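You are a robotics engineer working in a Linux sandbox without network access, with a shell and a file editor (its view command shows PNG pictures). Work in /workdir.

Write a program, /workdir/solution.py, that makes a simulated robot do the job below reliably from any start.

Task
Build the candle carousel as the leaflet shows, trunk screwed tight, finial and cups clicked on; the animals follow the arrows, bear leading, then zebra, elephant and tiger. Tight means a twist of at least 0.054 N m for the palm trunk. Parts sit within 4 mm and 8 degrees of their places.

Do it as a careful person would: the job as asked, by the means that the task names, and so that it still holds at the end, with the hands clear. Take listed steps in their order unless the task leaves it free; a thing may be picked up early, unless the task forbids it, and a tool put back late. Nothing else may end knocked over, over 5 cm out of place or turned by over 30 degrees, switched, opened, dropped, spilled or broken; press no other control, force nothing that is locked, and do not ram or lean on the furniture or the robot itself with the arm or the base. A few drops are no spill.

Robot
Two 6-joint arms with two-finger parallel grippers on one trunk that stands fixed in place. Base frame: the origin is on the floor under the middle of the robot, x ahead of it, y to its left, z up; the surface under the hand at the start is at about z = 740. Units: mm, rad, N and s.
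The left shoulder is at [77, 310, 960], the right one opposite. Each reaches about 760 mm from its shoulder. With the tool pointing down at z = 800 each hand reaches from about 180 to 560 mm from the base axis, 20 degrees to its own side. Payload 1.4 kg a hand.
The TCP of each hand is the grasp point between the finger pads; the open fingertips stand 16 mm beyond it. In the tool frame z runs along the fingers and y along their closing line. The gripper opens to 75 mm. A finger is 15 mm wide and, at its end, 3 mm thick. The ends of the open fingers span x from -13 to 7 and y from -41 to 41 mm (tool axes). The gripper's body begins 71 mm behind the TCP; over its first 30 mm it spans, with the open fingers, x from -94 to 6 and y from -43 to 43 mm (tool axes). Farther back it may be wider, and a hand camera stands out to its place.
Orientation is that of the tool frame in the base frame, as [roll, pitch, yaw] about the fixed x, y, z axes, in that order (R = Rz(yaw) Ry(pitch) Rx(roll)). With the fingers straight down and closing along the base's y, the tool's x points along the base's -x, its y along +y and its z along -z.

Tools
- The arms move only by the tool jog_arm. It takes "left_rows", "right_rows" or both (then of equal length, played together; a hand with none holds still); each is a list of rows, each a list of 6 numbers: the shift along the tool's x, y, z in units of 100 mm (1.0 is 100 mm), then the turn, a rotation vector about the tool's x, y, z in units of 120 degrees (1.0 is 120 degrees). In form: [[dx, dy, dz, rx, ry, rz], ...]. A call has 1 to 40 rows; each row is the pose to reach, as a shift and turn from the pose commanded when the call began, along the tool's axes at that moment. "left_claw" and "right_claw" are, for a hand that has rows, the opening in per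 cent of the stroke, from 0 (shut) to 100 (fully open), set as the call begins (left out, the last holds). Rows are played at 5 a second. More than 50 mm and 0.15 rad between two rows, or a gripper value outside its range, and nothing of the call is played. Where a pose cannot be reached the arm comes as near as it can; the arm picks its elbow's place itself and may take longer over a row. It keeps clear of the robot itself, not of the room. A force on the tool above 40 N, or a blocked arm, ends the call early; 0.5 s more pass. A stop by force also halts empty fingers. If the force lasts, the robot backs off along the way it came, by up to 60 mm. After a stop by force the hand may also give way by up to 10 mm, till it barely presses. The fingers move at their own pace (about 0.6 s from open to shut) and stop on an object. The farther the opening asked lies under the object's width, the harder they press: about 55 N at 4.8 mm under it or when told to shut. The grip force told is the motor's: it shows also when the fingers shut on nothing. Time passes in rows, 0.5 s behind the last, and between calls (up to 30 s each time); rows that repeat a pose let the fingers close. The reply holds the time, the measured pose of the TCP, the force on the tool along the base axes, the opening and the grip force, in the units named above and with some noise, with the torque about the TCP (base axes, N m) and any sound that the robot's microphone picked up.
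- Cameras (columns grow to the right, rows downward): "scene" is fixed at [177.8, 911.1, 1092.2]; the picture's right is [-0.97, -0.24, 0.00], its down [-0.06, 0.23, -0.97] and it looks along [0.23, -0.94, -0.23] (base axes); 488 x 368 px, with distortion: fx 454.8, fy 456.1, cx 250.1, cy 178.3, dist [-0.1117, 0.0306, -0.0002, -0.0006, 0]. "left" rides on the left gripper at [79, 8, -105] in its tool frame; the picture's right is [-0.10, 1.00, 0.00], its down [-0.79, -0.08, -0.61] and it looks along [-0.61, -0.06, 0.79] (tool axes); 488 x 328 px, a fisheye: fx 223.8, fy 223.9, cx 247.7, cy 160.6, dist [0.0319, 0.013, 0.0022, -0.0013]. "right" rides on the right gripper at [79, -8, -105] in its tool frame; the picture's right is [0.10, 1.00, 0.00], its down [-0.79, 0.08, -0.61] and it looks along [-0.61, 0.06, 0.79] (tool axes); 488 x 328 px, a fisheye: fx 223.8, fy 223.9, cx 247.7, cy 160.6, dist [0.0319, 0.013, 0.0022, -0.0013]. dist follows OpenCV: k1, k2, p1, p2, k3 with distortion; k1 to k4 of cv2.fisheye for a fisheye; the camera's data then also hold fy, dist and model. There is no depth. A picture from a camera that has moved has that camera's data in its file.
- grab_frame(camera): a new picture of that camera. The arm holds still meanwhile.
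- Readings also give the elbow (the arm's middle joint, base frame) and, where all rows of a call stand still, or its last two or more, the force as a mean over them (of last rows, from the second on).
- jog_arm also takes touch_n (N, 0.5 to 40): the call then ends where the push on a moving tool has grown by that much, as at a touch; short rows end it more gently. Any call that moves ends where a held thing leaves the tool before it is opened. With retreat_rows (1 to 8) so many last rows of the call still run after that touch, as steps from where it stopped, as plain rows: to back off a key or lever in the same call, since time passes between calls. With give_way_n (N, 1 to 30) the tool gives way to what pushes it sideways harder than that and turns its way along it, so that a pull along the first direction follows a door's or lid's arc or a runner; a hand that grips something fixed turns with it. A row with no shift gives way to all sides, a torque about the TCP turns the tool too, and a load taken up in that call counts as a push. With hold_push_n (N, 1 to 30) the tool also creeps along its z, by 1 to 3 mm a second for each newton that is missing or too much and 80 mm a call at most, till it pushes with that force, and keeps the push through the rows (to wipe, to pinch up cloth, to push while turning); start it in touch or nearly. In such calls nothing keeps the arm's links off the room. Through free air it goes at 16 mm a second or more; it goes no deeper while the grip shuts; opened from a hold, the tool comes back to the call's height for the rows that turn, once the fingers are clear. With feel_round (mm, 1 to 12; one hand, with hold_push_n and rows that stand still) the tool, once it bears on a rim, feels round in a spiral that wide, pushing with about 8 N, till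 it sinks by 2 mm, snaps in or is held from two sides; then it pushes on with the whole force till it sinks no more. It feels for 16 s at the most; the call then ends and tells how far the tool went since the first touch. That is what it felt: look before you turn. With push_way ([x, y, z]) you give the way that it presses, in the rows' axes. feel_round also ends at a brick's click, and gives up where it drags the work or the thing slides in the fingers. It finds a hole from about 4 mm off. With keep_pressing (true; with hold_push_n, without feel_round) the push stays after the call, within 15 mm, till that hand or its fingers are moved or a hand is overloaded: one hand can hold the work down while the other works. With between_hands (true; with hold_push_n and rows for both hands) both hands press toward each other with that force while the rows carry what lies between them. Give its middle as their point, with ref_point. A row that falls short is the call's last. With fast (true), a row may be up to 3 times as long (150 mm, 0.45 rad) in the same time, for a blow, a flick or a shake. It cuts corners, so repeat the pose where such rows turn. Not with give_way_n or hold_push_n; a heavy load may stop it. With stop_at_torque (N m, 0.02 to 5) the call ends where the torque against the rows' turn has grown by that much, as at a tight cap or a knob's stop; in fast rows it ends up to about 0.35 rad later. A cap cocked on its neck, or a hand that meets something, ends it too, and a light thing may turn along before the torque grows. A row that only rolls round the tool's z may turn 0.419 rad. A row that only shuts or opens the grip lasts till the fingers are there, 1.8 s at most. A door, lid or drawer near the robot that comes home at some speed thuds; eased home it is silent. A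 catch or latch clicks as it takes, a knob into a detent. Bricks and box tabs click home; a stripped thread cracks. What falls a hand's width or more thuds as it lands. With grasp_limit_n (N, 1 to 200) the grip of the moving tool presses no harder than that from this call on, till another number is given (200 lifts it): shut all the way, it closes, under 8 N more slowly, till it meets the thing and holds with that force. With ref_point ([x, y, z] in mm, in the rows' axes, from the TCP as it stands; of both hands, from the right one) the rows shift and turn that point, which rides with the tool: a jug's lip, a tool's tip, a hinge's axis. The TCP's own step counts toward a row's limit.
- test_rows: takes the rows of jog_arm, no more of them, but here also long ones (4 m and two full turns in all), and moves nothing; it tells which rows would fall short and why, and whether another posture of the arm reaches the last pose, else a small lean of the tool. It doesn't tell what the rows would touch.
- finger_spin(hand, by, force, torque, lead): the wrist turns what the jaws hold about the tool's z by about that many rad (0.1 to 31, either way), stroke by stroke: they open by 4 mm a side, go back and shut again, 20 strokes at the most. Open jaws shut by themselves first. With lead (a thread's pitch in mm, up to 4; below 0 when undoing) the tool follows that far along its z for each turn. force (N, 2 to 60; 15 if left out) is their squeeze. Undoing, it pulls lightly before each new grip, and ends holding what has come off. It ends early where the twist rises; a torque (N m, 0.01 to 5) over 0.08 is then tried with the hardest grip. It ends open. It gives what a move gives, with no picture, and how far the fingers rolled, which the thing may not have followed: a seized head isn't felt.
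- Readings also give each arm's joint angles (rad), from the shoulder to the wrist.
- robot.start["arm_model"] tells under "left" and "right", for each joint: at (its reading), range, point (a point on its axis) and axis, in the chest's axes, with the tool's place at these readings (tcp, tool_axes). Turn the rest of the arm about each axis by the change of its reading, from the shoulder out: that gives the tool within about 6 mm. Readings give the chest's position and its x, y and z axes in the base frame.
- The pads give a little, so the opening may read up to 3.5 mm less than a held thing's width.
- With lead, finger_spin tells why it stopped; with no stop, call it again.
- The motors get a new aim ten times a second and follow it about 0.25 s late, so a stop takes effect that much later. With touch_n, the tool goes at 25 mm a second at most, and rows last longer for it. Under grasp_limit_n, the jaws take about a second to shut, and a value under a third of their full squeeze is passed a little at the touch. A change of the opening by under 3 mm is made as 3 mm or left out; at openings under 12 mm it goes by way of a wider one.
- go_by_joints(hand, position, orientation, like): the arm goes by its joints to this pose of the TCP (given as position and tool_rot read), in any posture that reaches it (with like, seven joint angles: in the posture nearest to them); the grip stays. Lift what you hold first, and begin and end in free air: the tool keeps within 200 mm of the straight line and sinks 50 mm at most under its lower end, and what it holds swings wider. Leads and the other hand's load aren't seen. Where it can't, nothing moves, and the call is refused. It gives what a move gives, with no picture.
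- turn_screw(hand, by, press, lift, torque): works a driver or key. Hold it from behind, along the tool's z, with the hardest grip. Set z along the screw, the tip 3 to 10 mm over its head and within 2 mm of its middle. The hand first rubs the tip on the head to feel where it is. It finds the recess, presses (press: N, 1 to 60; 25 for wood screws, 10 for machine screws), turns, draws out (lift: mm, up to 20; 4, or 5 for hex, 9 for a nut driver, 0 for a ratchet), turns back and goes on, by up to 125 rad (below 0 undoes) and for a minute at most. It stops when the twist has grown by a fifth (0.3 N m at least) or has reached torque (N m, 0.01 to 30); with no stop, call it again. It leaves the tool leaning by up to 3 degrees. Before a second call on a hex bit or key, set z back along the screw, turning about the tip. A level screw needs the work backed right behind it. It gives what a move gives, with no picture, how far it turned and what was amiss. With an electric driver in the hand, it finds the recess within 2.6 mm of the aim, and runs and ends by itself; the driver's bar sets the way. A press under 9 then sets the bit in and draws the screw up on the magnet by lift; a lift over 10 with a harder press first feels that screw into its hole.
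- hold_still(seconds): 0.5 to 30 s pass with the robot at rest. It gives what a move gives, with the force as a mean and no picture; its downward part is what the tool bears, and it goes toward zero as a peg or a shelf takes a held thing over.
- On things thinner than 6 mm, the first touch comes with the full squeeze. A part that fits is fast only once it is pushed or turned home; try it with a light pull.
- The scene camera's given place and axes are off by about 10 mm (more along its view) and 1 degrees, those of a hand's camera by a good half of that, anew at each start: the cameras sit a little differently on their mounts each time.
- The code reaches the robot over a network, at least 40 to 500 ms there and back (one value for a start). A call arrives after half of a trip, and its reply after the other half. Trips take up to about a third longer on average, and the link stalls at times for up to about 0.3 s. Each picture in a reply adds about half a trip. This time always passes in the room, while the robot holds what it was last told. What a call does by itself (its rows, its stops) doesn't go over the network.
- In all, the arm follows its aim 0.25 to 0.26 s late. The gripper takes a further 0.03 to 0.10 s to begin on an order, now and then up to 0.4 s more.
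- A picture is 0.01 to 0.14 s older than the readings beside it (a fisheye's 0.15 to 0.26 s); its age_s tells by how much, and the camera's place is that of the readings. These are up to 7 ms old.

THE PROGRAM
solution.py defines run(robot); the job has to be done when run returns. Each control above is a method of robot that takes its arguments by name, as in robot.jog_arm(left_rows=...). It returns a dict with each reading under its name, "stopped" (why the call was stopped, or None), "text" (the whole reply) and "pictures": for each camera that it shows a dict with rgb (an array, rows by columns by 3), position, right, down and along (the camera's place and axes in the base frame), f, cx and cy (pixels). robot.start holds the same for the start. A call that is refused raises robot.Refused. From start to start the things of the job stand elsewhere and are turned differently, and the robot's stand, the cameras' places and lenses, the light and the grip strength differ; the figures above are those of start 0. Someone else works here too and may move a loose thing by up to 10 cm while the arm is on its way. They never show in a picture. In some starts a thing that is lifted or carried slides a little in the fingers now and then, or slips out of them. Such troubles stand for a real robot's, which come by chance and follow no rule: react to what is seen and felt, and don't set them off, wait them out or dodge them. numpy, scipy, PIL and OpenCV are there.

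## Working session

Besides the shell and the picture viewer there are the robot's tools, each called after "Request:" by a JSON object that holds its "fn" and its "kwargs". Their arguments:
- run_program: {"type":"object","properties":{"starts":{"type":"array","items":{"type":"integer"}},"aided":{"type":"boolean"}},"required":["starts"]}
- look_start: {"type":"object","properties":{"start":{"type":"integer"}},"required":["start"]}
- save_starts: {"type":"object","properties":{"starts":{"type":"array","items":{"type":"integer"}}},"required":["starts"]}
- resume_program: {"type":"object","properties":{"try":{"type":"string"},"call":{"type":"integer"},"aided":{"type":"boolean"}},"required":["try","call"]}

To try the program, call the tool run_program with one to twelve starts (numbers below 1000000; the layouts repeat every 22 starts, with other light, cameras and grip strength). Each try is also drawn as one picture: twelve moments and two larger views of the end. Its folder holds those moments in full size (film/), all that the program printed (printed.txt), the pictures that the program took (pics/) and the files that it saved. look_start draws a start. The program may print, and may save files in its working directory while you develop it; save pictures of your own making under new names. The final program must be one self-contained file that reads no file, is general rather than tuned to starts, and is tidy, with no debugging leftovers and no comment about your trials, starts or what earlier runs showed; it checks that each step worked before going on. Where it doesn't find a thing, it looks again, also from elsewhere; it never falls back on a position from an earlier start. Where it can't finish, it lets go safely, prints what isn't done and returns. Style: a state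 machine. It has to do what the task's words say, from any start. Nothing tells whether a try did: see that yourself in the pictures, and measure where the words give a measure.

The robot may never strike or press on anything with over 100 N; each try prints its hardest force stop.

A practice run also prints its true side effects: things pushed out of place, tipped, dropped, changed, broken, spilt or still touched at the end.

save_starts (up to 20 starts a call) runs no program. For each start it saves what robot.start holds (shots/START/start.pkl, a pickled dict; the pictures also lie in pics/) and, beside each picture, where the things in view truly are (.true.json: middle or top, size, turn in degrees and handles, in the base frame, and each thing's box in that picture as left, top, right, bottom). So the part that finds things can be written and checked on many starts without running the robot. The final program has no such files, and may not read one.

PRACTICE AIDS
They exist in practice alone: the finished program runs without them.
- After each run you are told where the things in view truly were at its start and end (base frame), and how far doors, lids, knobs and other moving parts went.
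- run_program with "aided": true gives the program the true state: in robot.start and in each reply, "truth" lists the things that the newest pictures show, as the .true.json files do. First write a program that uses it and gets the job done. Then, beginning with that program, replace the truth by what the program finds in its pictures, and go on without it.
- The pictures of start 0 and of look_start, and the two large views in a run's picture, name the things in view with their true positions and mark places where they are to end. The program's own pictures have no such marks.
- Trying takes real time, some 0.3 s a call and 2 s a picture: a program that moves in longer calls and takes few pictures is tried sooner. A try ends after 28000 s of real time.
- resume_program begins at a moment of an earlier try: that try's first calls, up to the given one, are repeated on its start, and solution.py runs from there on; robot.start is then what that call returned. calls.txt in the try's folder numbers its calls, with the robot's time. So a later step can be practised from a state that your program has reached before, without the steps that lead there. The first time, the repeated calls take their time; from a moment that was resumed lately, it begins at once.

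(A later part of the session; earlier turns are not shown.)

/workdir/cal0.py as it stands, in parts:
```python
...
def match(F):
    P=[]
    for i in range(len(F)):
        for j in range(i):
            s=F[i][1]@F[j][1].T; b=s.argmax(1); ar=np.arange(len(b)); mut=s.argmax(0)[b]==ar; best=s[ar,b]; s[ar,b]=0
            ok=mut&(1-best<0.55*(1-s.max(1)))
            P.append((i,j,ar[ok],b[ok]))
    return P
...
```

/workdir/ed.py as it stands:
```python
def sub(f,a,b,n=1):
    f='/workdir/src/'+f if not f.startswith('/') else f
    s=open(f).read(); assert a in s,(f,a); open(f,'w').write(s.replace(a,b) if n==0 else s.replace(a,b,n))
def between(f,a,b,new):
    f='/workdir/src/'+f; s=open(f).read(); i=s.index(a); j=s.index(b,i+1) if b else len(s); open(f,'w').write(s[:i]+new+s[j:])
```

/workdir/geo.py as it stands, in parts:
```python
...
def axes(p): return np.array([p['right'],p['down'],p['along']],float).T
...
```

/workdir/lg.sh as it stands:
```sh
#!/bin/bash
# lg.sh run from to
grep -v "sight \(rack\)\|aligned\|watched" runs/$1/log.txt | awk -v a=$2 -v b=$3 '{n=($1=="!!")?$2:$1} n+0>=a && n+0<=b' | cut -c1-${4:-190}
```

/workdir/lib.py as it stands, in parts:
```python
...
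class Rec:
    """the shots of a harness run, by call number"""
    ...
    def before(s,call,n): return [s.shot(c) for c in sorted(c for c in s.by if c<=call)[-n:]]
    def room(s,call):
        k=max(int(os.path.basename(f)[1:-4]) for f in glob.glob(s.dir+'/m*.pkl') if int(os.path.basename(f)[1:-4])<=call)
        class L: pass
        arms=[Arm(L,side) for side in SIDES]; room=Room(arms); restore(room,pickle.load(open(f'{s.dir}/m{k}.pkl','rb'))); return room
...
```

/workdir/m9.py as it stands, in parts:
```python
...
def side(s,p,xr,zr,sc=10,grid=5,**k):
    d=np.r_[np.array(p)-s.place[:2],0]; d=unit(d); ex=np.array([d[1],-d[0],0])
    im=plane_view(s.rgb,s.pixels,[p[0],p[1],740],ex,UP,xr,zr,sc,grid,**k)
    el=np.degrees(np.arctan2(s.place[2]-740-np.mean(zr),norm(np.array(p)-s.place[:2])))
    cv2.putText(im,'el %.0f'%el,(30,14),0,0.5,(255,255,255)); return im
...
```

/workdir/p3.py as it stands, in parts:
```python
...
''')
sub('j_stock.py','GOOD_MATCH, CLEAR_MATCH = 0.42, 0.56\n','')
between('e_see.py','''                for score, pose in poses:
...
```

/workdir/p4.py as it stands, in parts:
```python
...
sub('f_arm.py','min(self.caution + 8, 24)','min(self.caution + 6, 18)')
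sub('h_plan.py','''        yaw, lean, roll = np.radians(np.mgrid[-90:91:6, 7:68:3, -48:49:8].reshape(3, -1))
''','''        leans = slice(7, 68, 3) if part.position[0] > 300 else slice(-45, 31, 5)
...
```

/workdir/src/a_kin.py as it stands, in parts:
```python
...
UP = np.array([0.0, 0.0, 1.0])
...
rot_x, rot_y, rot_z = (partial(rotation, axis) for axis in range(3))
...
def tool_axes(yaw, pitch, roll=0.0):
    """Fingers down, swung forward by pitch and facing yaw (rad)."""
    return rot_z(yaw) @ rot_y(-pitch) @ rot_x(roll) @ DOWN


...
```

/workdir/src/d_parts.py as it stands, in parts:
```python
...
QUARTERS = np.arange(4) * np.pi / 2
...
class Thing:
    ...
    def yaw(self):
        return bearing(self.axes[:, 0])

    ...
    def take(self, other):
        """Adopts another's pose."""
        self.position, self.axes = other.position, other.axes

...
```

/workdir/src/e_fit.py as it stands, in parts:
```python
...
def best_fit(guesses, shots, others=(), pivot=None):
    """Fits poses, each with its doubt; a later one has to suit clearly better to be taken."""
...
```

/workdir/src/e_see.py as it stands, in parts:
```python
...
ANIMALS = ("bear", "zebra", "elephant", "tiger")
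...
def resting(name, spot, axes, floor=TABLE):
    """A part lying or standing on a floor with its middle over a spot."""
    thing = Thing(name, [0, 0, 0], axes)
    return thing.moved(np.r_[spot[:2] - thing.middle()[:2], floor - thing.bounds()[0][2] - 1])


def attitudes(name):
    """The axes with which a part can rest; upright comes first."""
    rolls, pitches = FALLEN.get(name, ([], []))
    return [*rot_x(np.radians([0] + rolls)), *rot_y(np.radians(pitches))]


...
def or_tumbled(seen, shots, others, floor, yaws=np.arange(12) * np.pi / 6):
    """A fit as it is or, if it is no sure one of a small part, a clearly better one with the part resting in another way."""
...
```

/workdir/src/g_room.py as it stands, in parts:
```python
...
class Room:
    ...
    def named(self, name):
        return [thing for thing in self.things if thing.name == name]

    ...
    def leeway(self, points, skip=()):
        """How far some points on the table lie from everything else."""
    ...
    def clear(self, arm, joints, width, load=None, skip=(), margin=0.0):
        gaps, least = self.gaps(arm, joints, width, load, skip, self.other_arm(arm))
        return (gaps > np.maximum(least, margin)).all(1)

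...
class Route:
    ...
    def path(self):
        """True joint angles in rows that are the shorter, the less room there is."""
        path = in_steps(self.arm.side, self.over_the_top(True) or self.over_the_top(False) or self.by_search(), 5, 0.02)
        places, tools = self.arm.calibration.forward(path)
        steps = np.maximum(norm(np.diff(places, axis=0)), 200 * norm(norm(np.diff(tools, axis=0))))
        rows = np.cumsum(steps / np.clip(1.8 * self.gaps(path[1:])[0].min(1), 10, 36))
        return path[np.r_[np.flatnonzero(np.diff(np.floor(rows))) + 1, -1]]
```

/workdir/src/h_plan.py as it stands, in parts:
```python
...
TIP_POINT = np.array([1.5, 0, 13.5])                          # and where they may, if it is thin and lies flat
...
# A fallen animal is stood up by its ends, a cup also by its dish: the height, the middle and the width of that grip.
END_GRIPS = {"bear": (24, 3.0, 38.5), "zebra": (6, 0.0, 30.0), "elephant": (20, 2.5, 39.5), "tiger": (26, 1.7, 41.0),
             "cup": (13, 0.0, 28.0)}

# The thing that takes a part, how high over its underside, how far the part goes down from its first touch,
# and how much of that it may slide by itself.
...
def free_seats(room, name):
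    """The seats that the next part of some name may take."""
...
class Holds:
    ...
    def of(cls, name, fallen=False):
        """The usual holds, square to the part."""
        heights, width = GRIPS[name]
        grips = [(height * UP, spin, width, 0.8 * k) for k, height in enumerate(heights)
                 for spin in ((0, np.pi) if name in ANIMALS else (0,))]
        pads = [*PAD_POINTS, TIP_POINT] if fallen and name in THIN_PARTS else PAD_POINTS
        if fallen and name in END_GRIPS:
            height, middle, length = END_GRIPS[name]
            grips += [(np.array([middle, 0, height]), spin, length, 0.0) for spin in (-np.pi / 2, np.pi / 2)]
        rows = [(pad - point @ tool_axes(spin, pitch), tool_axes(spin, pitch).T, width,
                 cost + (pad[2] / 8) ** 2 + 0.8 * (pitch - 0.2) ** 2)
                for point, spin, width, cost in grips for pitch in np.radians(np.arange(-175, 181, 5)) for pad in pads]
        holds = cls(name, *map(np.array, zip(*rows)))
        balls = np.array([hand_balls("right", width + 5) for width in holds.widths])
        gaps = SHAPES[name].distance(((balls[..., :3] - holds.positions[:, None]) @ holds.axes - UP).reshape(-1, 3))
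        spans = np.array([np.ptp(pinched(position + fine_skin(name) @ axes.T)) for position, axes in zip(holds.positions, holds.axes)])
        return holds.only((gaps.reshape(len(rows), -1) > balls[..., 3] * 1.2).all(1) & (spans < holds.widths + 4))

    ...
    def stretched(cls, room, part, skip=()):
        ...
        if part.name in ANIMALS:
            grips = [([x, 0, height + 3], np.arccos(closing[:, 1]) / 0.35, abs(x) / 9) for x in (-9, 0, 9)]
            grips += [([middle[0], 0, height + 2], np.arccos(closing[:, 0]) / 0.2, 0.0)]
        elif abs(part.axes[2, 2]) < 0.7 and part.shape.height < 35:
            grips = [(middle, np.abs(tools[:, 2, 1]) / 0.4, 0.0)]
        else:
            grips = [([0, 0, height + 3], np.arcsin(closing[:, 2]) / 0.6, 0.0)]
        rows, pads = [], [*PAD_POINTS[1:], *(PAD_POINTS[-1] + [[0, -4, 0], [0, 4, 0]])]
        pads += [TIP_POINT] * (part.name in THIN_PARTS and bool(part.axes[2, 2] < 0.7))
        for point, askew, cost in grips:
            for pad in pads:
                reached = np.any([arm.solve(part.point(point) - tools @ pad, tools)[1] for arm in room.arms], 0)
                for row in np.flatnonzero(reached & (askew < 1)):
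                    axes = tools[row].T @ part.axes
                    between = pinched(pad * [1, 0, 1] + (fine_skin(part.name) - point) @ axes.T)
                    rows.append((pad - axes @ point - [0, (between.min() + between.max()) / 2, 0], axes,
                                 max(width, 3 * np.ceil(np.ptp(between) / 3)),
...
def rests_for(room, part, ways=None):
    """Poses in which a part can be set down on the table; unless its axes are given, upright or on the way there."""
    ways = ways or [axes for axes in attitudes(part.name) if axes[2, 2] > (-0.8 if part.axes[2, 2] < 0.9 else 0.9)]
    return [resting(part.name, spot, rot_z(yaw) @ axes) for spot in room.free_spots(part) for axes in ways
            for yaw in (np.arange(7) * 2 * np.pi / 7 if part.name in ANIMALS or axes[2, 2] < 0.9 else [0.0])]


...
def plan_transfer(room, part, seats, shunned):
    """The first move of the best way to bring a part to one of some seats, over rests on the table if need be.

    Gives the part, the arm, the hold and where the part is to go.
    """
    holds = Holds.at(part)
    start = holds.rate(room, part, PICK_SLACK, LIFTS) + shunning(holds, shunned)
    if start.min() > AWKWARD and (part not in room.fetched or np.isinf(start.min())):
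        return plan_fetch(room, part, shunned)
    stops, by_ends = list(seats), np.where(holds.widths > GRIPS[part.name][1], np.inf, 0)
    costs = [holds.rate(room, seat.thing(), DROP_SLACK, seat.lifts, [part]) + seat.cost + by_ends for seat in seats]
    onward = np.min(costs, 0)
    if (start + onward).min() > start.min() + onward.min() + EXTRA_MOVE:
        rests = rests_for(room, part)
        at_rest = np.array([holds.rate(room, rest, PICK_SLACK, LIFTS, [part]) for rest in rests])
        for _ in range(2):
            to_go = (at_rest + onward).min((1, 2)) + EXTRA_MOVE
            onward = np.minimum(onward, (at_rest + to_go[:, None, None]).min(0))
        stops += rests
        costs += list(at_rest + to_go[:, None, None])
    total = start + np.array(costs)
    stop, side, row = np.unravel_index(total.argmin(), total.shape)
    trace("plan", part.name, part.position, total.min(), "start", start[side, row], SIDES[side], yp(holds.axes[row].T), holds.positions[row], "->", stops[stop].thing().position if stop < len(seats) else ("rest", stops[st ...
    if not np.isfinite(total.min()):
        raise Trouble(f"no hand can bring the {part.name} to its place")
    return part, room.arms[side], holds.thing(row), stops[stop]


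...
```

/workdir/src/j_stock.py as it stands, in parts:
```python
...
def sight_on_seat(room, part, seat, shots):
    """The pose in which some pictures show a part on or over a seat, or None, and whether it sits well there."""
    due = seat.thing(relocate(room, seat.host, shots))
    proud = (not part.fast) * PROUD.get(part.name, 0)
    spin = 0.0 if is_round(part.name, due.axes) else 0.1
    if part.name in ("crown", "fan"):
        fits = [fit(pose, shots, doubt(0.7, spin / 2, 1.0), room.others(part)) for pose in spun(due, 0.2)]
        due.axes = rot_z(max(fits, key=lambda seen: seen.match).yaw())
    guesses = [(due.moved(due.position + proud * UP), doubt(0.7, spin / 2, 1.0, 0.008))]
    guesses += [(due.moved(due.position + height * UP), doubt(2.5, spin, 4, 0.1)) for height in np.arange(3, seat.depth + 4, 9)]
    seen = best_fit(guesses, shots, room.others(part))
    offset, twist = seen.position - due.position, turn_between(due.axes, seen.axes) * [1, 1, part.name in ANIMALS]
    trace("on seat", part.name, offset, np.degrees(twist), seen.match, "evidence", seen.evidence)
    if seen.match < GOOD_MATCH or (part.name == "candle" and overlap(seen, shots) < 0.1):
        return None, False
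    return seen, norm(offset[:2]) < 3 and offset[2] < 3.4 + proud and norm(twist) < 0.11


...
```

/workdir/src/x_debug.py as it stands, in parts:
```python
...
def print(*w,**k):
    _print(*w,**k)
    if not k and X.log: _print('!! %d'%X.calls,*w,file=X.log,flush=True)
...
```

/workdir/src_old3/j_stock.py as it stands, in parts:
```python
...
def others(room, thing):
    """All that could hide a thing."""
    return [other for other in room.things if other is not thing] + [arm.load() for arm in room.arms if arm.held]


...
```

```bash
cd /workdir; python3 - <<'E'
from ed import *
sub('h_plan.py','''        rows = [(pad - point @ tool_axes(spin, pitch)''','''        if fallen and name in ANIMALS:
            grips += [(FOOT_GRIP[0] * UP, spin, FOOT_GRIP[1], 0.5) for spin in (0, np.pi)]
        rows = [(pad - point @ tool_axes(spin, pitch)''')
sub('h_plan.py','''             "cup": (13, 0.0, 28.0)}
''','''             "cup": (13, 0.0, 28.0)}
FOOT_GRIP = 5.0, 16.5   # one on its back is taken by the foot: the height and the width of that grip
''')
E
python3 h18.py 2>&1 | grep -v cand
cat > h21.py <<'E'
from lib import *
import lib,time
R=Rec('056_start114'); room=R.room(313); rng=np.random.default_rng(int(sys.argv[1])); base=list(room.things)
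for name in sys.argv[2:]:
  for k,ax in enumerate(attitudes(name)[1:]):
    for rep in range(3):
        room.things=[t for t in base if not(t.name==name and t.seat) ]; room.fetched=[]
        while True:
            sp=np.r_[rng.uniform(260,640),rng.uniform(-400,200),740]
            if room.leeway(sp[None])[0]>30: break
        t=resting(name,sp,rot_z(rng.uniform(0,6.3))@ax); room.things.append(t); t0=time.time(); o=[]
        seats=free_seats(room,name)
        try:
            for n in range(6):
                p,arm,held,tg=plan_transfer(room,t,seats,[]); o.append('%s%s w%.0f'%(p.name[:3],arm.side[0],held.width))
                if isinstance(tg,Seat): o.append('SEAT'); break
                o.append('%.1f'%tg.axes[2,2]); p.take(tg); room.fetched.append(p)
        except Trouble as e: o.append('*** %s'%e)
        print(name,ax[2].round(1),sp[:2].round(),*o,'%.0fs'%(time.time()-t0),flush=True)
E
(python3 h21.py 1 tiger bear > v/o1.txt 2>&1 &  python3 h21.py 2 zebra elephant candle > v/o2.txt 2>&1; wait); cat v/o1.txt v/o2.txt
```

```text
056_start114 [541.9   22.58 855.26] [([563.0, 64.0, 776.0], 180, -101.0)]
  found [(array([559.63,  65.58, 775.82]), array([-0.03, -0.  , -1.  ]))] 1.7s
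    fetch tiger [559.51  64.97 793.61] 10.14 start 4.69 left width 21.00 hold 5.01 -> [405.    0.  775.6]
    width 21.0 1.6s
    rest tiger [ 0.  0. -1.]
    plan tiger [405.    0.  775.6] inf start inf right 0/-175 [ -2.09   0.   -20.91] -> [ 601.44 -136.96  777.96]
Traceback (most recent call last):
  File "/workdir/h18.py", line 14, in <module>
    t0=time.time(); seats=free_seats(room,name); p,arm,held,tg=plan_transfer(room,th,seats,[]); print('    width',held.width,'%.1fs'%(time.time()-t0))
                                                               ~~~~~~~~~~~~~^^^^^^^^^^^^^^^^^^
  File "<string>", line 1904, in plan_transfer
lib.Trouble: no hand can bring the tiger to its place
tiger [ 0.  -1.   0.1] [454. 170.] tigl w41 1.0 tigr w13 SEAT 4s
tiger [ 0.  -1.   0.1] [ 432. -320.] tigr w41 0.1 tigr w41 1.0 tigr w13 SEAT 9s
tiger [ 0.  -1.   0.1] [444. 188.] tigr w41 0.1 tigr w41 1.0 tigr w13 SEAT 9s
tiger [0.  1.  0.1] [ 626. -310.] *** no hand can get at the tiger 0s
tiger [0.  1.  0.1] [ 511. -253.] tigr w41 1.0 tigr w13 SEAT 5s
tiger [0.  1.  0.1] [ 420. -336.] tigr w41 1.0 tigr w13 SEAT 5s
tiger [-1.   0.   0.3] [ 467. -282.] tigr w13 0.3 tigr w13 SEAT 5s
tiger [-1.   0.   0.3] [420.  -1.] tigr w13 SEAT 0s
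tiger [-1.   0.   0.3] [408. 185.] tigl w13 1.0 tigr w13 SEAT 4s
tiger [1.  0.  0.2] [ 618. -279.] tigr w13 1.0 tigr w13 SEAT 4s
tiger [1.  0.  0.2] [ 640. -243.] tigr w15 0.2 tigr w13 1.0 tigr w13 SEAT 5s
tiger [1.  0.  0.2] [ 622. -307.] tigr w13 0.2 tigr w13 1.0 tigr w13 SEAT 9s
tiger [-0.  0. -1.] [431. 174.] tigl w16 0.2 tigl w13 1.0 tigr w13 SEAT 9s
tiger [-0.  0. -1.] [ 397. -344.] *** no hand can bring the tiger to its place 5s
tiger [-0.  0. -1.] [423.  11.] *** no hand can bring the tiger to its place 5s
bear [ 0.  -1.   0.1] [ 407. -388.] bear w38 1.0 bear w13 1.0 bear w13 SEAT 5s
bear [ 0.  -1.   0.1] [389. 125.] beal w38 1.0 bear w13 SEAT 5s
bear [ 0.  -1.   0.1] [608.   2.] *** no hand can get at the bear 1s
bear [0.  1.  0.1] [505. 168.] beal w38 0.1 bear w38 1.0 bear w13 SEAT 9s
bear [0.  1.  0.1] [479. 180.] beal w38 0.1 bear w38 1.0 bear w13 SEAT 9s
bear [0.  1.  0.1] [ 496. -250.] bear w38 0.1 bear w38 1.0 bear w13 SEAT 9s
bear [-1.   0.   0.3] [ 466. -272.] bear w13 SEAT 0s
bear [-1.   0.   0.3] [403. -26.] beal w13 1.0 bear w13 SEAT 5s
bear [-1.   0.   0.3] [ 428. -136.] bear w13 1.0 bear w13 SEAT 5s
bear [1. 0. 0.] [405.   5.] bear w13 1.0 bear w13 SEAT 5s
bear [1. 0. 0.] [ 423. -326.] bear w13 1.0 bear w13 SEAT 5s
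bear [1. 0. 0.] [396. 167.] beal w13 1.0 beal w13 1.0 bear w13 SEAT 6s
bear [ 0.1  0.  -1. ] [ 632. -282.] *** no hand can bring the bear to its place 5s
bear [ 0.1  0.  -1. ] [407. -32.] bear w16 0.0 bear w13 1.0 bear w13 SEAT 10s
bear [ 0.1  0.  -1. ] [393. 184.] beal w16 0.0 bear w13 1.0 bear w13 SEAT 10s
zebra [ 0.  -1.   0.1] [424.   2.] *** no hand can bring the zebra to its place 4s
zebra [ 0.  -1.   0.1] [501. 180.] *** no hand can bring the zebra to its place 4s
zebra [ 0.  -1.   0.1] [439.  16.] *** no hand can bring the zebra to its place 4s
zebra [0.  1.  0.1] [449.  16.] *** no hand can bring the zebra to its place 4s
zebra [0.  1.  0.1] [406. 184.] *** no hand can bring the zebra to its place 4s
zebra [0.  1.  0.1] [478. -30.] zebl w39 0.1 *** no hand can bring the zebra to its place 5s
zebra [-1.   0.   0.2] [ 627. -264.] zebr w13 1.0 zebr w13 SEAT 4s
zebra [-1.   0.   0.2] [ 626. -364.] zebr w18 0.2 zebr w13 1.0 zebr w13 SEAT 5s
zebra [-1.   0.   0.2] [434.   1.] zebl w13 0.2 zebr w13 1.0 zebr w13 SEAT 7s
zebra [1.  0.  0.1] [ 407. -132.] zebr w13 SEAT 0s
zebra [1.  0.  0.1] [ 628. -374.] zebr w13 1.0 zebr w13 SEAT 4s
zebra [1.  0.  0.1] [628. 166.] zebl w18 0.1 zebr w13 SEAT 1s
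zebra [ 0.5  0.  -0.9] [439. -47.] zebl w16 0.1 zebr w13 SEAT 4s
zebra [ 0.5  0.  -0.9] [507. 171.] zebr w16 0.1 zebr w13 SEAT 4s
zebra [ 0.5  0.  -0.9] [457.   7.] *** no hand can bring the zebra to its place 4s
elephant [ 0.  -1.   0.1] [ 440. -291.] eler w40 0.1 eler w40 1.0 eler w13 SEAT 10s
elephant [ 0.  -1.   0.1] [ 494. -230.] eler w40 0.1 eler w40 1.0 eler w13 SEAT 9s
elephant [ 0.  -1.   0.1] [391.   3.] elel w40 0.1 eler w40 1.0 eler w13 SEAT 9s
elephant [0.  1.  0.1] [424. -41.] eler w40 1.0 eler w13 1.0 elel w13 SEAT 5s
elephant [0.  1.  0.1] [626. 193.] elel w42 0.1 eler w40 0.1 elel w40 1.0 elel w13 SEAT 10s
elephant [0.  1.  0.1] [394. -13.] eler w40 0.1 elel w40 1.0 elel w13 SEAT 9s
elephant [-1.   0.   0.1] [398.  -6.] eler w13 0.1 eler w13 1.0 elel w13 SEAT 10s
elephant [-1.   0.   0.1] [393. 108.] eler w13 0.1 eler w13 1.0 elel w13 SEAT 10s
elephant [-1.   0.   0.1] [ 619. -335.] eler w13 1.0 eler w13 SEAT 5s
elephant [1.  0.  0.1] [443.  -5.] eler w13 0.1 eler w13 SEAT 5s
elephant [1.  0.  0.1] [ 384. -345.] eler w13 SEAT 0s
elephant [1.  0.  0.1] [ 592. -279.] eler w16 0.1 eler w13 SEAT 5s
elephant [ 0.2  0.  -1. ] [495. -12.] eler w16 0.1 eler w13 1.0 elel w13 SEAT 10s
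elephant [ 0.2  0.  -1. ] [ 610. -247.] eler w16 0.1 eler w13 SEAT 10s
elephant [ 0.2  0.  -1. ] [ 601. -278.] *** no hand can bring the elephant to its place 5s
Traceback (most recent call last):
  File "/workdir/h21.py", line 15, in <module>
    p,arm,held,tg=plan_transfer(room,t,seats,[]); o.append('%s%s w%.0f'%(p.name[:3],arm.side[0],held.width))
                  ~~~~~~~~~~~~~^^^^^^^^^^^^^^^^^
  File "<string>", line 1891, in plan_transfer
ValueError: zero-size array to reduction operation minimum which has no identity
```

```bash
cd /workdir; python3 - <<'E'
from ed import *
sub('h_plan.py','"zebra": (6, 0.0, 30.0)','"zebra": (28, 2.5, 39.0)')
sub('h_plan.py','''[axes for axes in attitudes(part.name) if axes[2, 2] > (-0.8 if part.axes[2, 2] < 0.9 else 0.9)]''','''attitudes(part.name)[:1 if part.axes[2, 2] > 0.9 else None]''')
sub('h_plan.py','''        for _ in range(2):
            to_go''','''        for _ in range(3):
            to_go''')
sub('h_plan.py','''pads += [TIP_POINT] * (part.name''','''pads += [TIP_POINT, TIP_POINT + 2 * UP] * (part.name''')
E
sed -i "s/        seats=free_seats(room,name)/        seats=free_seats(room,name) or [Seat(name,Thing('cup',room.named('base')[0].point([-55,-55,18])))] if name=='candle' else free_seats(room,name)/" h21.py
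(python3 h21.py 1 tiger bear cup > v/o1.txt 2>&1 &  python3 h21.py 2 zebra elephant candle > v/o2.txt 2>&1; wait); cat v/o1.txt v/o2.txt
```

```text
tiger [ 0.  -1.   0.1] [454. 170.] tigl w41 1.0 tigr w13 SEAT 6s
tiger [ 0.  -1.   0.1] [ 432. -320.] tigr w41 0.1 tigr w41 1.0 tigr w13 SEAT 11s
tiger [ 0.  -1.   0.1] [444. 188.] tigr w41 0.1 tigr w41 1.0 tigr w13 SEAT 11s
tiger [0.  1.  0.1] [ 626. -310.] tigr w42 0.1 tigr w41 0.1 tigr w41 1.0 tigr w13 SEAT 12s
tiger [0.  1.  0.1] [ 511. -253.] tigr w41 1.0 tigr w13 SEAT 6s
tiger [0.  1.  0.1] [ 420. -336.] tigr w41 1.0 tigr w13 SEAT 7s
tiger [-1.   0.   0.3] [ 467. -282.] tigr w13 0.3 tigr w13 SEAT 6s
tiger [-1.   0.   0.3] [420.  -1.] tigr w13 SEAT 0s
tiger [-1.   0.   0.3] [408. 185.] tigl w13 1.0 tigr w13 SEAT 6s
tiger [1.  0.  0.2] [ 618. -279.] tigr w13 1.0 tigr w13 SEAT 6s
tiger [1.  0.  0.2] [ 640. -243.] tigr w15 0.2 tigr w13 1.0 tigr w13 SEAT 7s
tiger [1.  0.  0.2] [ 622. -307.] tigr w13 0.2 tigr w13 1.0 tigr w13 SEAT 12s
tiger [-0.  0. -1.] [431. 174.] tigl w16 0.2 tigl w13 1.0 tigr w13 SEAT 12s
tiger [-0.  0. -1.] [ 397. -344.] tigr w16 -1.0 tigl w16 0.3 tigr w13 SEAT 12s
tiger [-0.  0. -1.] [423.  11.] tigl w16 -1.0 tigl w16 0.3 tigr w13 SEAT 12s
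bear [ 0.  -1.   0.1] [ 407. -388.] bear w38 1.0 bear w13 1.0 bear w13 SEAT 6s
bear [ 0.  -1.   0.1] [389. 125.] beal w38 1.0 bear w13 SEAT 6s
bear [ 0.  -1.   0.1] [608.   2.] *** no hand can get at the bear 1s
bear [0.  1.  0.1] [505. 168.] beal w38 0.1 bear w38 1.0 bear w13 SEAT 12s
bear [0.  1.  0.1] [479. 180.] beal w38 0.1 bear w38 1.0 bear w13 SEAT 13s
bear [0.  1.  0.1] [ 496. -250.] bear w38 0.1 bear w38 1.0 bear w13 SEAT 12s
bear [-1.   0.   0.3] [ 466. -272.] bear w13 SEAT 0s
bear [-1.   0.   0.3] [403. -26.] beal w13 1.0 bear w13 SEAT 7s
bear [-1.   0.   0.3] [ 428. -136.] bear w13 1.0 bear w13 SEAT 6s
bear [1. 0. 0.] [405.   5.] bear w13 1.0 bear w13 SEAT 6s
bear [1. 0. 0.] [ 423. -326.] bear w13 1.0 bear w13 SEAT 6s
bear [1. 0. 0.] [396. 167.] beal w13 1.0 beal w13 1.0 bear w13 SEAT 6s
bear [ 0.1  0.  -1. ] [ 632. -282.] bear w16 -1.0 bear w38 0.1 bear w38 1.0 bear w13 SEAT 18s
bear [ 0.1  0.  -1. ] [407. -32.] bear w16 0.0 bear w13 1.0 bear w13 SEAT 12s
bear [ 0.1  0.  -1. ] [393. 184.] beal w16 0.0 bear w13 1.0 bear w13 SEAT 11s
cup [0.  0.9 0.4] [ 591. -282.] cupr w18 SEAT 2s
cup [0.  0.9 0.4] [ 410. -318.] cupr w18 SEAT 2s
cup [0.  0.9 0.4] [ 585. -267.] cupr w18 0.4 cupr w18 SEAT 24s
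cup [ 0.   1.  -0.3] [ 608. -306.] cupr w28 0.4 cupr w18 SEAT 24s
cup [ 0.   1.  -0.3] [ 420. -385.] cupr w28 0.4 cupr w18 SEAT 24s
cup [ 0.   1.  -0.3] [384.  30.] cupr w28 0.4 cupr w18 SEAT 23s
cup [ 0.  0. -1.] [417.  12.] cupr w28 -0.3 cupr w28 0.4 cupr w18 SEAT 48s
cup [ 0.  0. -1.] [619. 180.] cupl w28 -0.3 cupr w28 0.4 cupr w18 SEAT 46s
cup [ 0.  0. -1.] [532.   5.] cupr w28 -0.3 cupr w28 0.4 cupr w18 SEAT 48s
zebra [ 0.  -1.   0.1] [424.   2.] zebr w39 1.0 zebr w13 SEAT 6s
zebra [ 0.  -1.   0.1] [501. 180.] zebl w39 0.1 zebr w39 1.0 zebr w13 SEAT 11s
zebra [ 0.  -1.   0.1] [439.  16.] zebr w39 0.1 zebr w39 1.0 zebr w13 SEAT 11s
zebra [0.  1.  0.1] [449.  16.] zebr w30 0.1 zebr w39 0.1 zebr w39 1.0 zebr w13 SEAT 12s
zebra [0.  1.  0.1] [406. 184.] zebl w39 1.0 zebl w13 1.0 zebr w13 SEAT 6s
zebra [0.  1.  0.1] [478. -30.] zebl w39 0.1 zebr w39 1.0 zebr w13 SEAT 12s
zebra [-1.   0.   0.2] [ 627. -264.] zebr w13 1.0 zebr w13 SEAT 6s
zebra [-1.   0.   0.2] [ 626. -364.] zebr w18 0.2 zebr w13 1.0 zebr w13 SEAT 7s
zebra [-1.   0.   0.2] [434.   1.] zebl w13 0.2 zebr w13 1.0 zebr w13 SEAT 11s
zebra [1.  0.  0.1] [ 407. -132.] zebr w13 SEAT 0s
zebra [1.  0.  0.1] [ 628. -374.] zebr w13 1.0 zebr w13 SEAT 6s
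zebra [1.  0.  0.1] [628. 166.] zebl w18 0.1 zebr w13 SEAT 1s
zebra [ 0.5  0.  -0.9] [439. -47.] zebl w16 0.1 zebr w13 SEAT 6s
zebra [ 0.5  0.  -0.9] [507. 171.] zebr w16 0.1 zebr w13 SEAT 6s
zebra [ 0.5  0.  -0.9] [457.   7.] zebl w16 -0.9 zebr w16 0.1 zebr w13 SEAT 12s
elephant [ 0.  -1.   0.1] [ 440. -291.] eler w40 0.1 eler w40 1.0 eler w13 SEAT 12s
elephant [ 0.  -1.   0.1] [ 494. -230.] eler w40 0.1 eler w40 1.0 eler w13 SEAT 11s
elephant [ 0.  -1.   0.1] [391.   3.] elel w40 0.1 eler w40 1.0 eler w13 SEAT 12s
elephant [0.  1.  0.1] [424. -41.] eler w40 1.0 eler w13 1.0 elel w13 SEAT 6s
elephant [0.  1.  0.1] [626. 193.] elel w42 0.1 eler w40 0.1 elel w40 1.0 elel w13 SEAT 13s
elephant [0.  1.  0.1] [394. -13.] eler w40 0.1 elel w40 1.0 elel w13 SEAT 13s
elephant [-1.   0.   0.1] [398.  -6.] eler w13 0.1 eler w13 1.0 elel w13 SEAT 12s
elephant [-1.   0.   0.1] [393. 108.] eler w13 0.1 eler w13 1.0 elel w13 SEAT 12s
elephant [-1.   0.   0.1] [ 619. -335.] eler w13 1.0 eler w13 SEAT 6s
elephant [1.  0.  0.1] [443.  -5.] eler w13 0.1 eler w13 SEAT 6s
elephant [1.  0.  0.1] [ 384. -345.] eler w13 SEAT 0s
elephant [1.  0.  0.1] [ 592. -279.] eler w16 0.1 eler w13 SEAT 6s
elephant [ 0.2  0.  -1. ] [495. -12.] eler w40 -1.0 eler w13 0.1 eler w13 SEAT 12s
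elephant [ 0.2  0.  -1. ] [ 610. -247.] eler w16 0.1 eler w13 SEAT 11s
elephant [ 0.2  0.  -1. ] [ 601. -278.] eler w40 -1.0 eler w16 0.1 eler w13 SEAT 12s
candle [0. 1. 0.] [403. 193.] canr w13 SEAT 1s
candle [0. 1. 0.] [ 605. -258.] canr w13 0.0 canr w13 SEAT 6s
candle [0. 1. 0.] [468. 170.] canl w13 0.0 canr w13 SEAT 6s
```

```bash
cd /workdir; python3 - <<'E'
from ed import *
sub('j_stock.py','''    seen = best_fit(guesses, shots, room.others(part))
    offset, twist''','''    seen = best_fit(guesses, shots, room.others(part))
    if part.name in ANIMALS:
        seen = or_tumbled(seen, shots, room.others(part), due.position[2], due.yaw() + QUARTERS[::2])
    offset, twist''')
E
cat > h22.py <<'E'
from lib import *
import lib,time,re
out=[]
lib.trace=lambda *w: out.append(w)
for d in sorted(glob.glob('runs/%s_start*'%sys.argv[1])):
    R=Rec(os.path.basename(d)); marks=sorted(int(os.path.basename(f)[1:-4]) for f in glob.glob(d+'/m*.pkl')); o=[]
    for l in open(d+'/log.txt'):
        m=re.match(r'\s+(\d+) on seat (bear|zebra|elephant|tiger)',l)
        if not m: continue
        c,name=int(m[1]),m[2]; S=R.before(c,5); S=[s for s in S if s.tag==S[-1].tag]
        room=R.room(c if S[-1].tag=='inspect' else min([k for k in marks if k>=c] or [c])); p=[t for t in room.named(name) if t.seat]
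        if not p: continue
        out.clear()
        try: s,ok=sight_on_seat(room,p[0],p[0].seat,S)
        except Lost: o.append('lost'); continue
        t=[w for w in out if w[0]=='tumbled']
        o.append('%s%s'%(name[0],'' if ok else '***')+(' %.2f/%.2f%s'%(t[0][2],t[0][3],'' if t[0][4][2]>.9 else 't') if t else ''))
    print(d[5:],' | '.join(o),flush=True)
E
(python3 h22.py 055 > v/o1.txt 2>&1 &  python3 h22.py 056 > v/o2.txt 2>&1; wait); cat v/o1.txt v/o2.txt
```

```text
055_start100 b 0.66/0.62 | z 0.66/0.64 | e 0.72/0.72 | t 0.72/0.72 | b 0.63/0.63 | z 0.66/0.65 | e 0.68/0.68 | t 0.66/0.66
055_start101 b 0.65/0.63 | z 0.69/0.68 | e 0.68/0.68 | t 0.70/0.67 | b 0.64/0.64 | z 0.69/0.68 | e | t 0.67/0.68
055_start102 b 0.66/0.63 | z | e | t 0.72/0.71 | b 0.72/0.72 | z | e | t 0.71/0.71
055_start103 b 0.67/0.67 | z 0.66/0.64 | e 0.65/0.65 | t 0.67/0.67 | b 0.64/0.63 | z 0.61/0.61 | e 0.68/0.67 | t 0.65/0.64
055_start104 b | z | e | t 0.69/0.69 | b 0.71/0.69 | z 0.70/0.70 | e 0.70/0.70 | t
055_start105 b 0.58/0.57 | z 0.59/0.58 | e 0.70/0.69 | t 0.65/0.64 | b 0.64/0.64 | z 0.63/0.63 | e 0.63/0.63 | t 0.65/0.63
055_start106 b 0.65/0.65 | z | e | t 0.71/0.70 | b 0.64/0.64 | z 0.67/0.66 | e 0.71/0.70 | t 0.72/0.71
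055_start107 b 0.58/0.58t | z 0.66/0.66 | e | t 0.63/0.64 | b 0.65/0.65 | z 0.66/0.66 | e 0.69/0.69 | t 0.65/0.64
055_start108 b 0.67/0.65 | z 0.63/0.63 | e | t 0.70/0.69 | b 0.66/0.66 | z 0.69/0.70 | e 0.68/0.69 | t 0.66/0.66
055_start109 b 0.64/0.59 | z 0.68/0.68 | e 0.66/0.66 | t 0.60/0.58
055_start110 b | z 0.67/0.67 | e | t 0.65/0.66
055_start111 b 0.67/0.64 | z 0.71/0.68 | e 0.68/0.68 | t | b 0.70/0.69 | z 0.70/0.70 | e | t
056_start112 b 0.67/0.66 | z | e | t 0.69/0.69 | b 0.68/0.68 | z 0.68/0.69 | e 0.67/0.68 | t 0.68/0.67
056_start113 b 0.65/0.62 | z 0.62/0.63 | e 0.69/0.70
056_start114 b 0.64/0.63 | z 0.66/0.66 | e 0.67/0.66
056_start115 
056_start116 b 0.65/0.60 | z*** 0.67/0.61 | z 0.62/0.62 | e | t 0.65/0.64 | b 0.63/0.65 | z 0.62/0.62 | e 0.64/0.64 | t 0.66/0.66
056_start117 b 0.56/0.56t | z | e | t | b*** 0.45/0.65t | z | e | t
056_start118 b 0.69/0.61 | z | e | t 0.70/0.70 | b 0.70/0.70 | z | e | t 0.69/0.69
056_start119 b 0.62/0.60 | z 0.64/0.64 | e 0.63/0.62 | t 0.61/0.60 | b 0.55/0.53 | z 0.57/0.57 | e 0.62/0.63 | t 0.62/0.62
056_start120 b | z | e | t 0.71/0.71 | b | z | e 0.69/0.67 | t 0.71/0.71
056_start121 b | z | e 0.66/0.66 | t 0.68/0.68 | b 0.65/0.65 | z 0.63/0.62 | e 0.68/0.68 | t 0.61/0.60
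056_start122 b 0.66/0.63 | z 0.69/0.69 | e*** 0.69/0.82t | t | b 0.72/0.71 | z | e 0.52/0.56t | t 0.72/0.72
056_start123 b 0.61/0.59 | z 0.69/0.69 | e 0.67/0.66 | t 0.67/0.67 | b 0.65/0.65 | z 0.63/0.62 | e 0.64/0.64 | t 0.60/0.59
```

```bash
cd /workdir; grep -H "left the tool" runs/05[2-6]*/log.txt | grep "CALL" | cut -c6-120; for f in runs/05[2-6]*/log.txt; do grep -A4 "CALL.*left the tool" $f | grep "slipped" | sed "s|^|${f:5:12} |"; done; cat src/f_arm.py
```

```text
053_start90/log.txt:  121 CALL jog_arm stopped in row 5 (right hand): the held thing left the tool; the commanded p
053_start91/log.txt:  1091 CALL jog_arm stopped in row 9 (right hand): the held thing left the tool; the commanded 
053_start92/log.txt:  680 CALL jog_arm stopped in row 5 (left hand): the held thing left the tool; the commanded po
053_start98/log.txt:  1084 CALL jog_arm stopped in row 7 (left hand): the held thing left the tool; the commanded p
055_start105/log.txt:  74 CALL jog_arm stopped in row 4 (right hand): the held thing left the tool; the commanded p
055_start108/log.txt:  80 CALL jog_arm stopped in row 4 (right hand): the held thing left the tool; the commanded p
055_start108/log.txt:  116 CALL jog_arm stopped in row 3 (right hand): the held thing left the tool; the commanded 
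055_start109/log.txt:  869 CALL jog_arm stopped in row 5 (left hand): the held thing left the tool; the commanded p
055_start110/log.txt:  754 CALL jog_arm stopped in row 6 (right hand): the held thing left the tool; the commanded 
056_start122/log.txt:  1123 CALL jog_arm stopped in row 4 (left hand): the held thing left the tool; the commanded 
053_start90/ !! 122 the turntable has slipped out of the fingers
053_start91/ !! 1092 the cup has slipped out of the fingers
053_start92/ !! 681 the cup has slipped out of the fingers
053_start98/ !! 1085 the cup has slipped out of the fingers
055_start105 !! 75 the collar has slipped out of the fingers
055_start108 !! 81 the collar has slipped out of the fingers
055_start108 !! 117 the collar has slipped out of the fingers
055_start109 !! 870 the cup has slipped out of the fingers
055_start110 !! 755 the cup has slipped out of the fingers
056_start122 !! 1124 the cup has slipped out of the fingers

# -------------------------------------------------------------------- arms

STIFFNESS = np.array([82, 100, 60, 9, 9, 6.5])           # of the joints' motors, N m per rad
FRICTION = np.array([5, 9, 12, 13, 7, 6]) * 1e-3         # how far a moving joint usually trails its aim, rad
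STEP = np.array([0.8, 0.9, 1.0, 1.2, 1.5, 3.0]) * 1e-3   # smaller joint moves are not worth trying
FIRST_JOINT = np.eye(6)[0]
EASY_REACH = 14.0   # with less reach to spare an arm does not stand still enough for pictures, mm


class Trouble(Exception):
    """A step did not go as it should."""


class OutOfReach(Trouble):
    """A hand has no way to a pose."""


class FellShort(OutOfReach):
    """The robot has ended a move short of its goal, to keep clear of itself."""


class Link:
    """The robot's controls; keeps the arms' readings and counts the clicks that were heard."""

    def __init__(self, robot):
        self.robot, self.clicks = robot, 0
        self.arms = [Arm(self, side) for side in SIDES]
        for arm in self.arms:
            arm.read(robot.start)

    def call(self, control, **arguments):
        try:
            reply = getattr(self.robot, control)(**arguments)
        except self.robot.Refused as refusal:
            raise Trouble(f"{control} was refused: {refusal}") from refusal
        if "t" in reply:
            self.clicks += "snap" in (reply.get("heard") or "")
            for arm in self.arms:
                arm.read(reply)
        return reply


class Arm:
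    """Moves one hand to true poses, making up for its calibration, softness and friction."""

    caution = 0.0  # DBG

    def __init__(self, link, side):
        self.link, self.side, self.calibration = link, side, Calibration(side)
        self.joints, self.goal, self.play, self.camera_ahead = None, None, 0.0, 0.0
        self.lag = np.array([-FRICTION, FRICTION]) / 2
        self.way = np.zeros(6, int)
        self.held = None     # the part in the fingers, placed in the tool's axes
        self.caution = 0.0   # how much farther than usual it keeps from the rest of the robot, mm

    def read(self, reply):
        q, way = reply[self.side + "_joint angles"], 1 if self.side == "right" else -1
        joints = np.array([way * q[0], q[1], q[3] - np.pi / 2, q[4] - np.pi / 2, -way * (q[5] - np.pi / 2), -way * q[6]])
        if self.joints is None:
            self.joints, self.aim = joints, joints
        self.play = np.clip(self.play - (joints[0] - self.joints[0]), -PLAY, PLAY)
        self.joints, self.width = joints, reply[self.side + "_width"]
        self.force = np.array(reply[self.side + "_contact_force"])  # DBG
        self.locate()

    def locate(self):
        self.true_joints = self.calibration.true_joints(self.joints + FIRST_JOINT * self.play)
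        self.tcp, self.tool = self.calibration.forward(self.true_joints)

    def load(self):
        """The held part at its place in the room."""
        return self.held.moved(self.tcp + self.tool @ self.held.position, self.tool @ self.held.axes)

    def solve(self, positions, axes):
        """True joint angles for poses, and whether the arm gets there."""
        joints, reach = self.calibration.inverse(np.asarray(positions, float), axes)
        return joints, (reach > 1.5) & (travel_left(joints - self.calibration.values[:6]) > 0.04)

    def spare_reach(self, positions, axes):
        return self.calibration.inverse(positions, axes)[1]

    def within_reach(self, positions, axes, spare=4.0):
        """Places of the TCP, drawn toward the shoulder as far as they must be to leave some reach to spare."""
        lack = np.maximum(spare - self.spare_reach(positions, axes), 0)
        return positions + 1.2 * lack[..., None] * unit((SHOULDER[self.side] - positions) * [1, 1, 0])

    def line(self, position, axes, pace):
        """True joint angles along a straight line to a pose, in steps of pace mm."""
        twist = turn_between(self.tool, axes)
        count = int(max(1, np.ceil(norm(position - self.tcp) / pace), np.ceil(norm(twist) / 0.1)))
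        shares = np.arange(1, count + 1)[:, None] / count
        path, reached = self.solve(self.tcp + (position - self.tcp) * shares, turn(twist * shares) @ self.tool)
        if not reached[-1]:
            raise OutOfReach(f"the {self.side} hand cannot reach {np.round(position)}")
        return path

    def drive(self, aims, opening=None):
        """Plays motor aims, in rows that the robot takes."""
        claw = {} if opening is None else {self.side + "_claw": float(np.clip(opening / 0.75, 0, 100))}
        aims = in_steps(self.side, np.vstack([self.aim, aims]), 45, 0.14)
        for first in range(0, len(aims), 40):
            origin, axes = forward(self.side, self.aim)
            places, tools = forward(self.side, aims[first:first + 40])
            rows = np.c_[(places - origin) @ axes / 100, turn_between(np.eye(3), axes.T @ tools) / np.radians(120)]
            reply = self.link.call("jog_arm", **{self.side + "_rows": rows.tolist()}, **claw)
            self.aim = aims[first:first + 40][-1]
            if reply["stopped"] or "out of reach" in reply["text"]:
                self.aim, self.goal = self.joints, (self.tcp, self.tool)
                if reply["stopped"]:
                    raise Trouble(reply["stopped"])
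                self.caution = min(self.caution + 6, 18)
                raise FellShort(f"the {self.side} hand fell short")

    def give(self, true_joints, push):
        """How far the motors' aims must lead for the tool to push down with so many newtons."""
        return -push * jacobian(self.side, true_joints)[..., 2, :] / 1000 * (1 / STIFFNESS + SAG)

    def skid(self, position, axes, point):
        """How hard a point of the hand pushes sideways, for each newton downward, where it is held up on a way straight down."""
        shifts = jacobian(self.side, self.solve(position, axes)[0], point)[:3]
        force = np.linalg.solve(shifts * (1 / STIFFNESS + SAG) @ shifts.T, -UP)
        return force * [1, 1, 0] / -force[2]

    def follow(self, path, push=0.0, learn=True):
        """Goes through true joint angles, each joint led by its friction, and pushing down with so many newtons."""
        self.goal = self.calibration.forward(path[-1])
        at, aim, aims, moved = self.joints + FIRST_JOINT * self.play, self.aim, [], np.zeros(6, bool)
        for wanted in self.calibration.motor_joints(path):
            moving = np.abs(wanted - at) > STEP
            self.way = np.where(moving, wanted > at, self.way)
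            lead = self.lag[self.way, range(6)] + FIRST_JOINT * (2 * self.way - 1) * PLAY
            at, aim, moved = np.where(moving, wanted, at), np.where(moving, wanted + lead, aim), moved | moving
            aims.append(aim)
        if push:
            aims = list(np.array(aims) + self.give(path, push)) + aims[-1:]
        self.drive(aims + aims[-1:])
        if learn and not push and self.spare_reach(*self.goal) > 25:
            seen = np.clip(self.aim - self.joints, -3 * FRICTION, 3 * FRICTION)
            self.lag[self.way, range(6)] += 0.4 * moved * (seen - self.lag[self.way, range(6)])

    def glide(self, position, axes=None, pace=15.0, learn=True):
        self.follow(self.line(position, self.goal[1] if axes is None else axes, pace), learn=learn)

    def settle(self, tolerance, tries=3):
        goal = self.goal
        tolerance *= 1 + 4 * np.exp(-self.spare_reach(*goal) / 4)
        for _ in range(tries):
            if norm((goal[0] - self.tcp) * [1, 1, 0.5]) > tolerance:
                self.glide(*goal)
        return self.tcp - goal[0]

    def relax(self):
        """Takes back whatever the motors lead by beyond their friction."""
        easy = np.clip(self.aim, self.joints - 0.7 * FRICTION, self.joints + 0.7 * FRICTION)
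        self.drive(np.linspace(self.aim, easy, 4)[[1, 2, 3, 3]])

    def nudge(self, push):
        """Pushes straight down from where the tool is, and stays where that gets it."""
        lower = self.solve(self.tcp - 3 * UP, self.goal[1])[0]
        aim = self.joints + lower - self.true_joints + self.give(lower, push)
        self.drive(np.linspace(self.aim, aim, 3)[[1, 2, 2, 2, 2]])
        self.relax()
        self.goal = self.tcp, self.goal[1]

    def grip(self, opening):
        self.drive([self.aim], opening)

    def anchor(self):
        """Commands the pose that the hand has, in free air, by the robot's own means, so that the motors' aim is known."""
        aim = self.joints
        position, axes = forward(self.side, aim)
        self.link.call("go_by_joints", hand=self.side, position=position.tolist(),
                       orientation=Rotation.from_matrix(axes).as_euler("xyz").tolist())
        self.aim, self.goal = aim, (self.tcp, self.tool)

    def swing(self, position, axes):
        """Goes straight by its joints to a pose, high over everything."""
        self.follow(in_steps(self.side, [self.true_joints, self.solve(position, axes)[0]], 44, 0.13), learn=False)

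    def measure_mount(self, reply):
        """Notes how far the place that is told for the camera lies ahead of the usual one."""
        picture = reply["pictures"][self.side]
        self.camera_ahead = (tool_of_picture(self.side, picture)[0] - reply[self.side + "_position"]) @ picture["along"]

    def look(self):
        """A picture, taken anew if the arm was not yet at rest; its camera's place is steadier than the readings."""
        for _ in range(4):
            picture = self.link.call("grab_frame", camera=self.side)["pictures"][self.side]
            position, axes = tool_of_picture(self.side, picture)
            position -= self.camera_ahead * np.asarray(picture["along"])
            if norm(position - forward(self.side, self.joints)[0]) < 2.5:
                break
            trace("moving", position - forward(self.side, self.joints)[0])
            self.link.call("hold_still", seconds=0.5)
        joints = inverse(self.side, position, axes)[0] + FIRST_JOINT * self.play
        return Shot(picture["rgb"], Lens(picture), self.calibration, joints, self.width)


def in_steps(side, corners, shift, swing):
    """Joint angles on the way from the first of some corners through the others, in bounded steps of tool and joints."""
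    steps = []
    for start, end in zip(corners, corners[1:]):
        count = int(np.abs(end - start)[:3].max() / swing * 1.3) + 1
        while True:
            between = np.linspace(start, end, count + 1)
            places, tools = forward(side, between)
            excess = max(norm(np.diff(places, axis=0)).max() / shift, norm(turn_between(tools[:-1], tools[1:])).max() / swing)
            if excess <= 1:
                break
            count = int(np.ceil(count * excess))
        steps.append(between[1:])
    return np.vstack(steps)
```

```bash
cd /workdir; grep -H "INJECT" runs/056*/log.txt | awk '{print substr($1,15,3), $2,$5}' | tr '\n' ';'; echo; for n in 112 116 118 119 120 121 122 123; do echo == $n; grep "^!!" runs/056_start$n/log.txt | grep -v "slipped\|injected" | cut -c1-110; done
```

```text
112 922 cup;112 1058 candle;113 321 tiger;114 298 tiger;115 118 turntable;116 1079 candle;116 1117 candle;117 117 turntable;117 271 bear;117 1878 finial;118 627 finial;119 117 turntable;119 611 finial;119 646 finial;119 682 finial;120 195 zebra;121 838 finial;121 875 finial;121 940 finial;122 273 elephant;122 727 crown;122 1088 cup;123 627 crown;123 971 cup;
== 112
!! 1261 the carousel is built
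== 116
!! 113 pick: the turntable is not where it was
!! 1272 the carousel is built
== 118
!! 1171 the carousel is built
== 119
!! 217 pick: the zebra is not where it was
!! 278 pick: the elephant is not where it was
!! 1253 the carousel is built
== 120
!! 1039 the carousel is built
== 121
!! 897 pick: no room for the right hand at the finial
!! 1176 pick: the cup is not where it was
!! 1431 the carousel is built
== 122
!! 329 pick: the elephant is not where it was
!! 425 pick: the elephant is not where it was
!! 450 pick: the elephant is not where it was
!! 1123 insert: stopped in row 4 (left hand): the held thing left the tool; the commanded pose is now the meas
!! 1381 the carousel is built
== 123
!! 115 look_again: the collar does not sit well
!! 209 pick: the turntable is not where it was
!! 1267 the carousel is built
```

```bash
cd /workdir; ./lg.sh 056_start123 70 150; ./lg.sh 056_start121 885 900
```

```text
  71 sight collar [ 651.3 -260.4  740. ] moved [-0.2  0.5  0.2] [-0. -0. -0.] 0.73 226.91
  76 gripped collar [ 0.1 -0.4  0.4] 18.60 [-0.5  0.2 -0.9] |T [655.0, -261.0, 748.0] 0 [ 651.3 -260.4  748. ] 0/40
  78 in hand 18.60 [ 1.4  0.5 -4. ] [-0.3  3.5  0. ] 0.72 views 0 total [ 1.4  0.5 -4. ] 3.52
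78 t151 cpu47 INSERT collar
  90 sight base [ 479.8 -213.7  740.1] moved [-0.5  0.8  0.1] [ 0.   0.  -0.2] 0.75 810.53
  90 in hand 18.60 [ 1.4  0.3 -1.7] [ 0.4  0.2 -0.4] 0.72 views 2 total [ 2.7  0.8 -5.7] 3.71
  95 peck collar 9/43 [ 0.8  0.2 -0. ] [-0.5 -0.2  2.7] to [ 5.9  1.1 -3.3] [ 0.9 -0.7  0.2] |T [495.0, -213.0, 804.0] 6 [ 485.2 -212.7  804.9] MISS
  97 press collar to [ 6.2  1.3 -8.1] [1.1 0.2 0.1] IN2
  98 lowered to 7.37 2.52 |T [496.0, -212.0, 772.0] 4 [ 486.9 -211.9  773.5] [-1.2  0.4  0. ]
100 t190 cpu48 VERIFY collar
  106 sight base [ 479.8 -213.8  739.9] moved [-0.  -0.1 -0.1] [0. 0. 0.] 0.72 432.35
  106 on seat collar [-0.1 -0.1  7.2] [ 0.4  1.6 -0. ] 0.40 evidence 216.42
106 t196 cpu49 LOOK_AGAIN collar
  115 sight base [ 480.  -214.5  740.1] moved [ 0.2 -0.7  0.2] [0.  0.  0.1] 0.77 613.54
  115 on seat collar [6.5 0.8 7.7] [ 1.2 -5.1  0. ] 0.43 evidence 226.49
!! 115 look_again: the collar does not sit well
115 t213 cpu50 RECOVER collar
116 t216 cpu50 PLAN collar
  116 plan collar [ 486.5 -213.6  765.8] 0.80 start 0.40 right 0/10 [ 1.6  0.  15.9] -> [ 480.  -214.5  758. ]
116 t216 cpu51 PICK collar
  127 tumbled collar 0.54 0.55 [-0. -0.  1.] 0.39 0.40
  127 sight collar [ 488.8 -212.7  765.6] moved [ 2.3  0.9 -0.2] [-0.6  2.6  0. ] 0.54 270.79
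  131 gripped collar [-0.6 -0.3 -0.4] 18.90 [-0.1 -0.3 -0.1] |T [497.0, -212.0, 766.0] 1 [ 488.4 -212.8  773.6] 9/12
  133 in hand 18.90 [-0.4  0.2  1.1] [ 0.1 -1.4 -0. ] 0.67 views 0 total [-0.4  0.2  1.1] -1.38
133 t248 cpu54 INSERT collar
  145 sight base [ 480.8 -213.9  740.2] moved [0.8 0.6 0.2] [ 0.   0.  -0.1] 0.74 821.01
  145 in hand 18.90 [-0.6  0.   0.3] [ 0.4 -1.8 -0.1] 0.59 views 2 total [-1.   0.3  1.4] -3.20
  890 found finial [ 189.3 -418.4  748.9] [-0.9  0.5  0.1] 0.66 0.81
890 t1436 cpu118 PLAN finial
  890 fetch finial [ 189.3 -418.4  748.9] 7.21 start 2.93 right width 27.00 hold 3.01 -> [ 357.1 -351.5  749. ]
890 t1436 cpu121 PICK finial
  897 tumbled finial 0.61 0.71 [-1.   0.1  0.1] 0.84 0.81
  897 sight finial [ 189.6 -413.1  748.8] moved [ 0.3  5.3 -0.1] [-0.  -0.  20.6] 0.71 127.69
!! 897 pick: no room for the right hand at the finial
897 t1452 cpu122 RECOVER finial
898 t1454 cpu122 PLAN finial
  898 fetch finial [ 189.6 -413.1  748.8] 6.56 start 2.95 right width 21.00 hold 1.89 -> [ 358.6 -346.8  749. ]
898 t1454 cpu125 PICK finial
```

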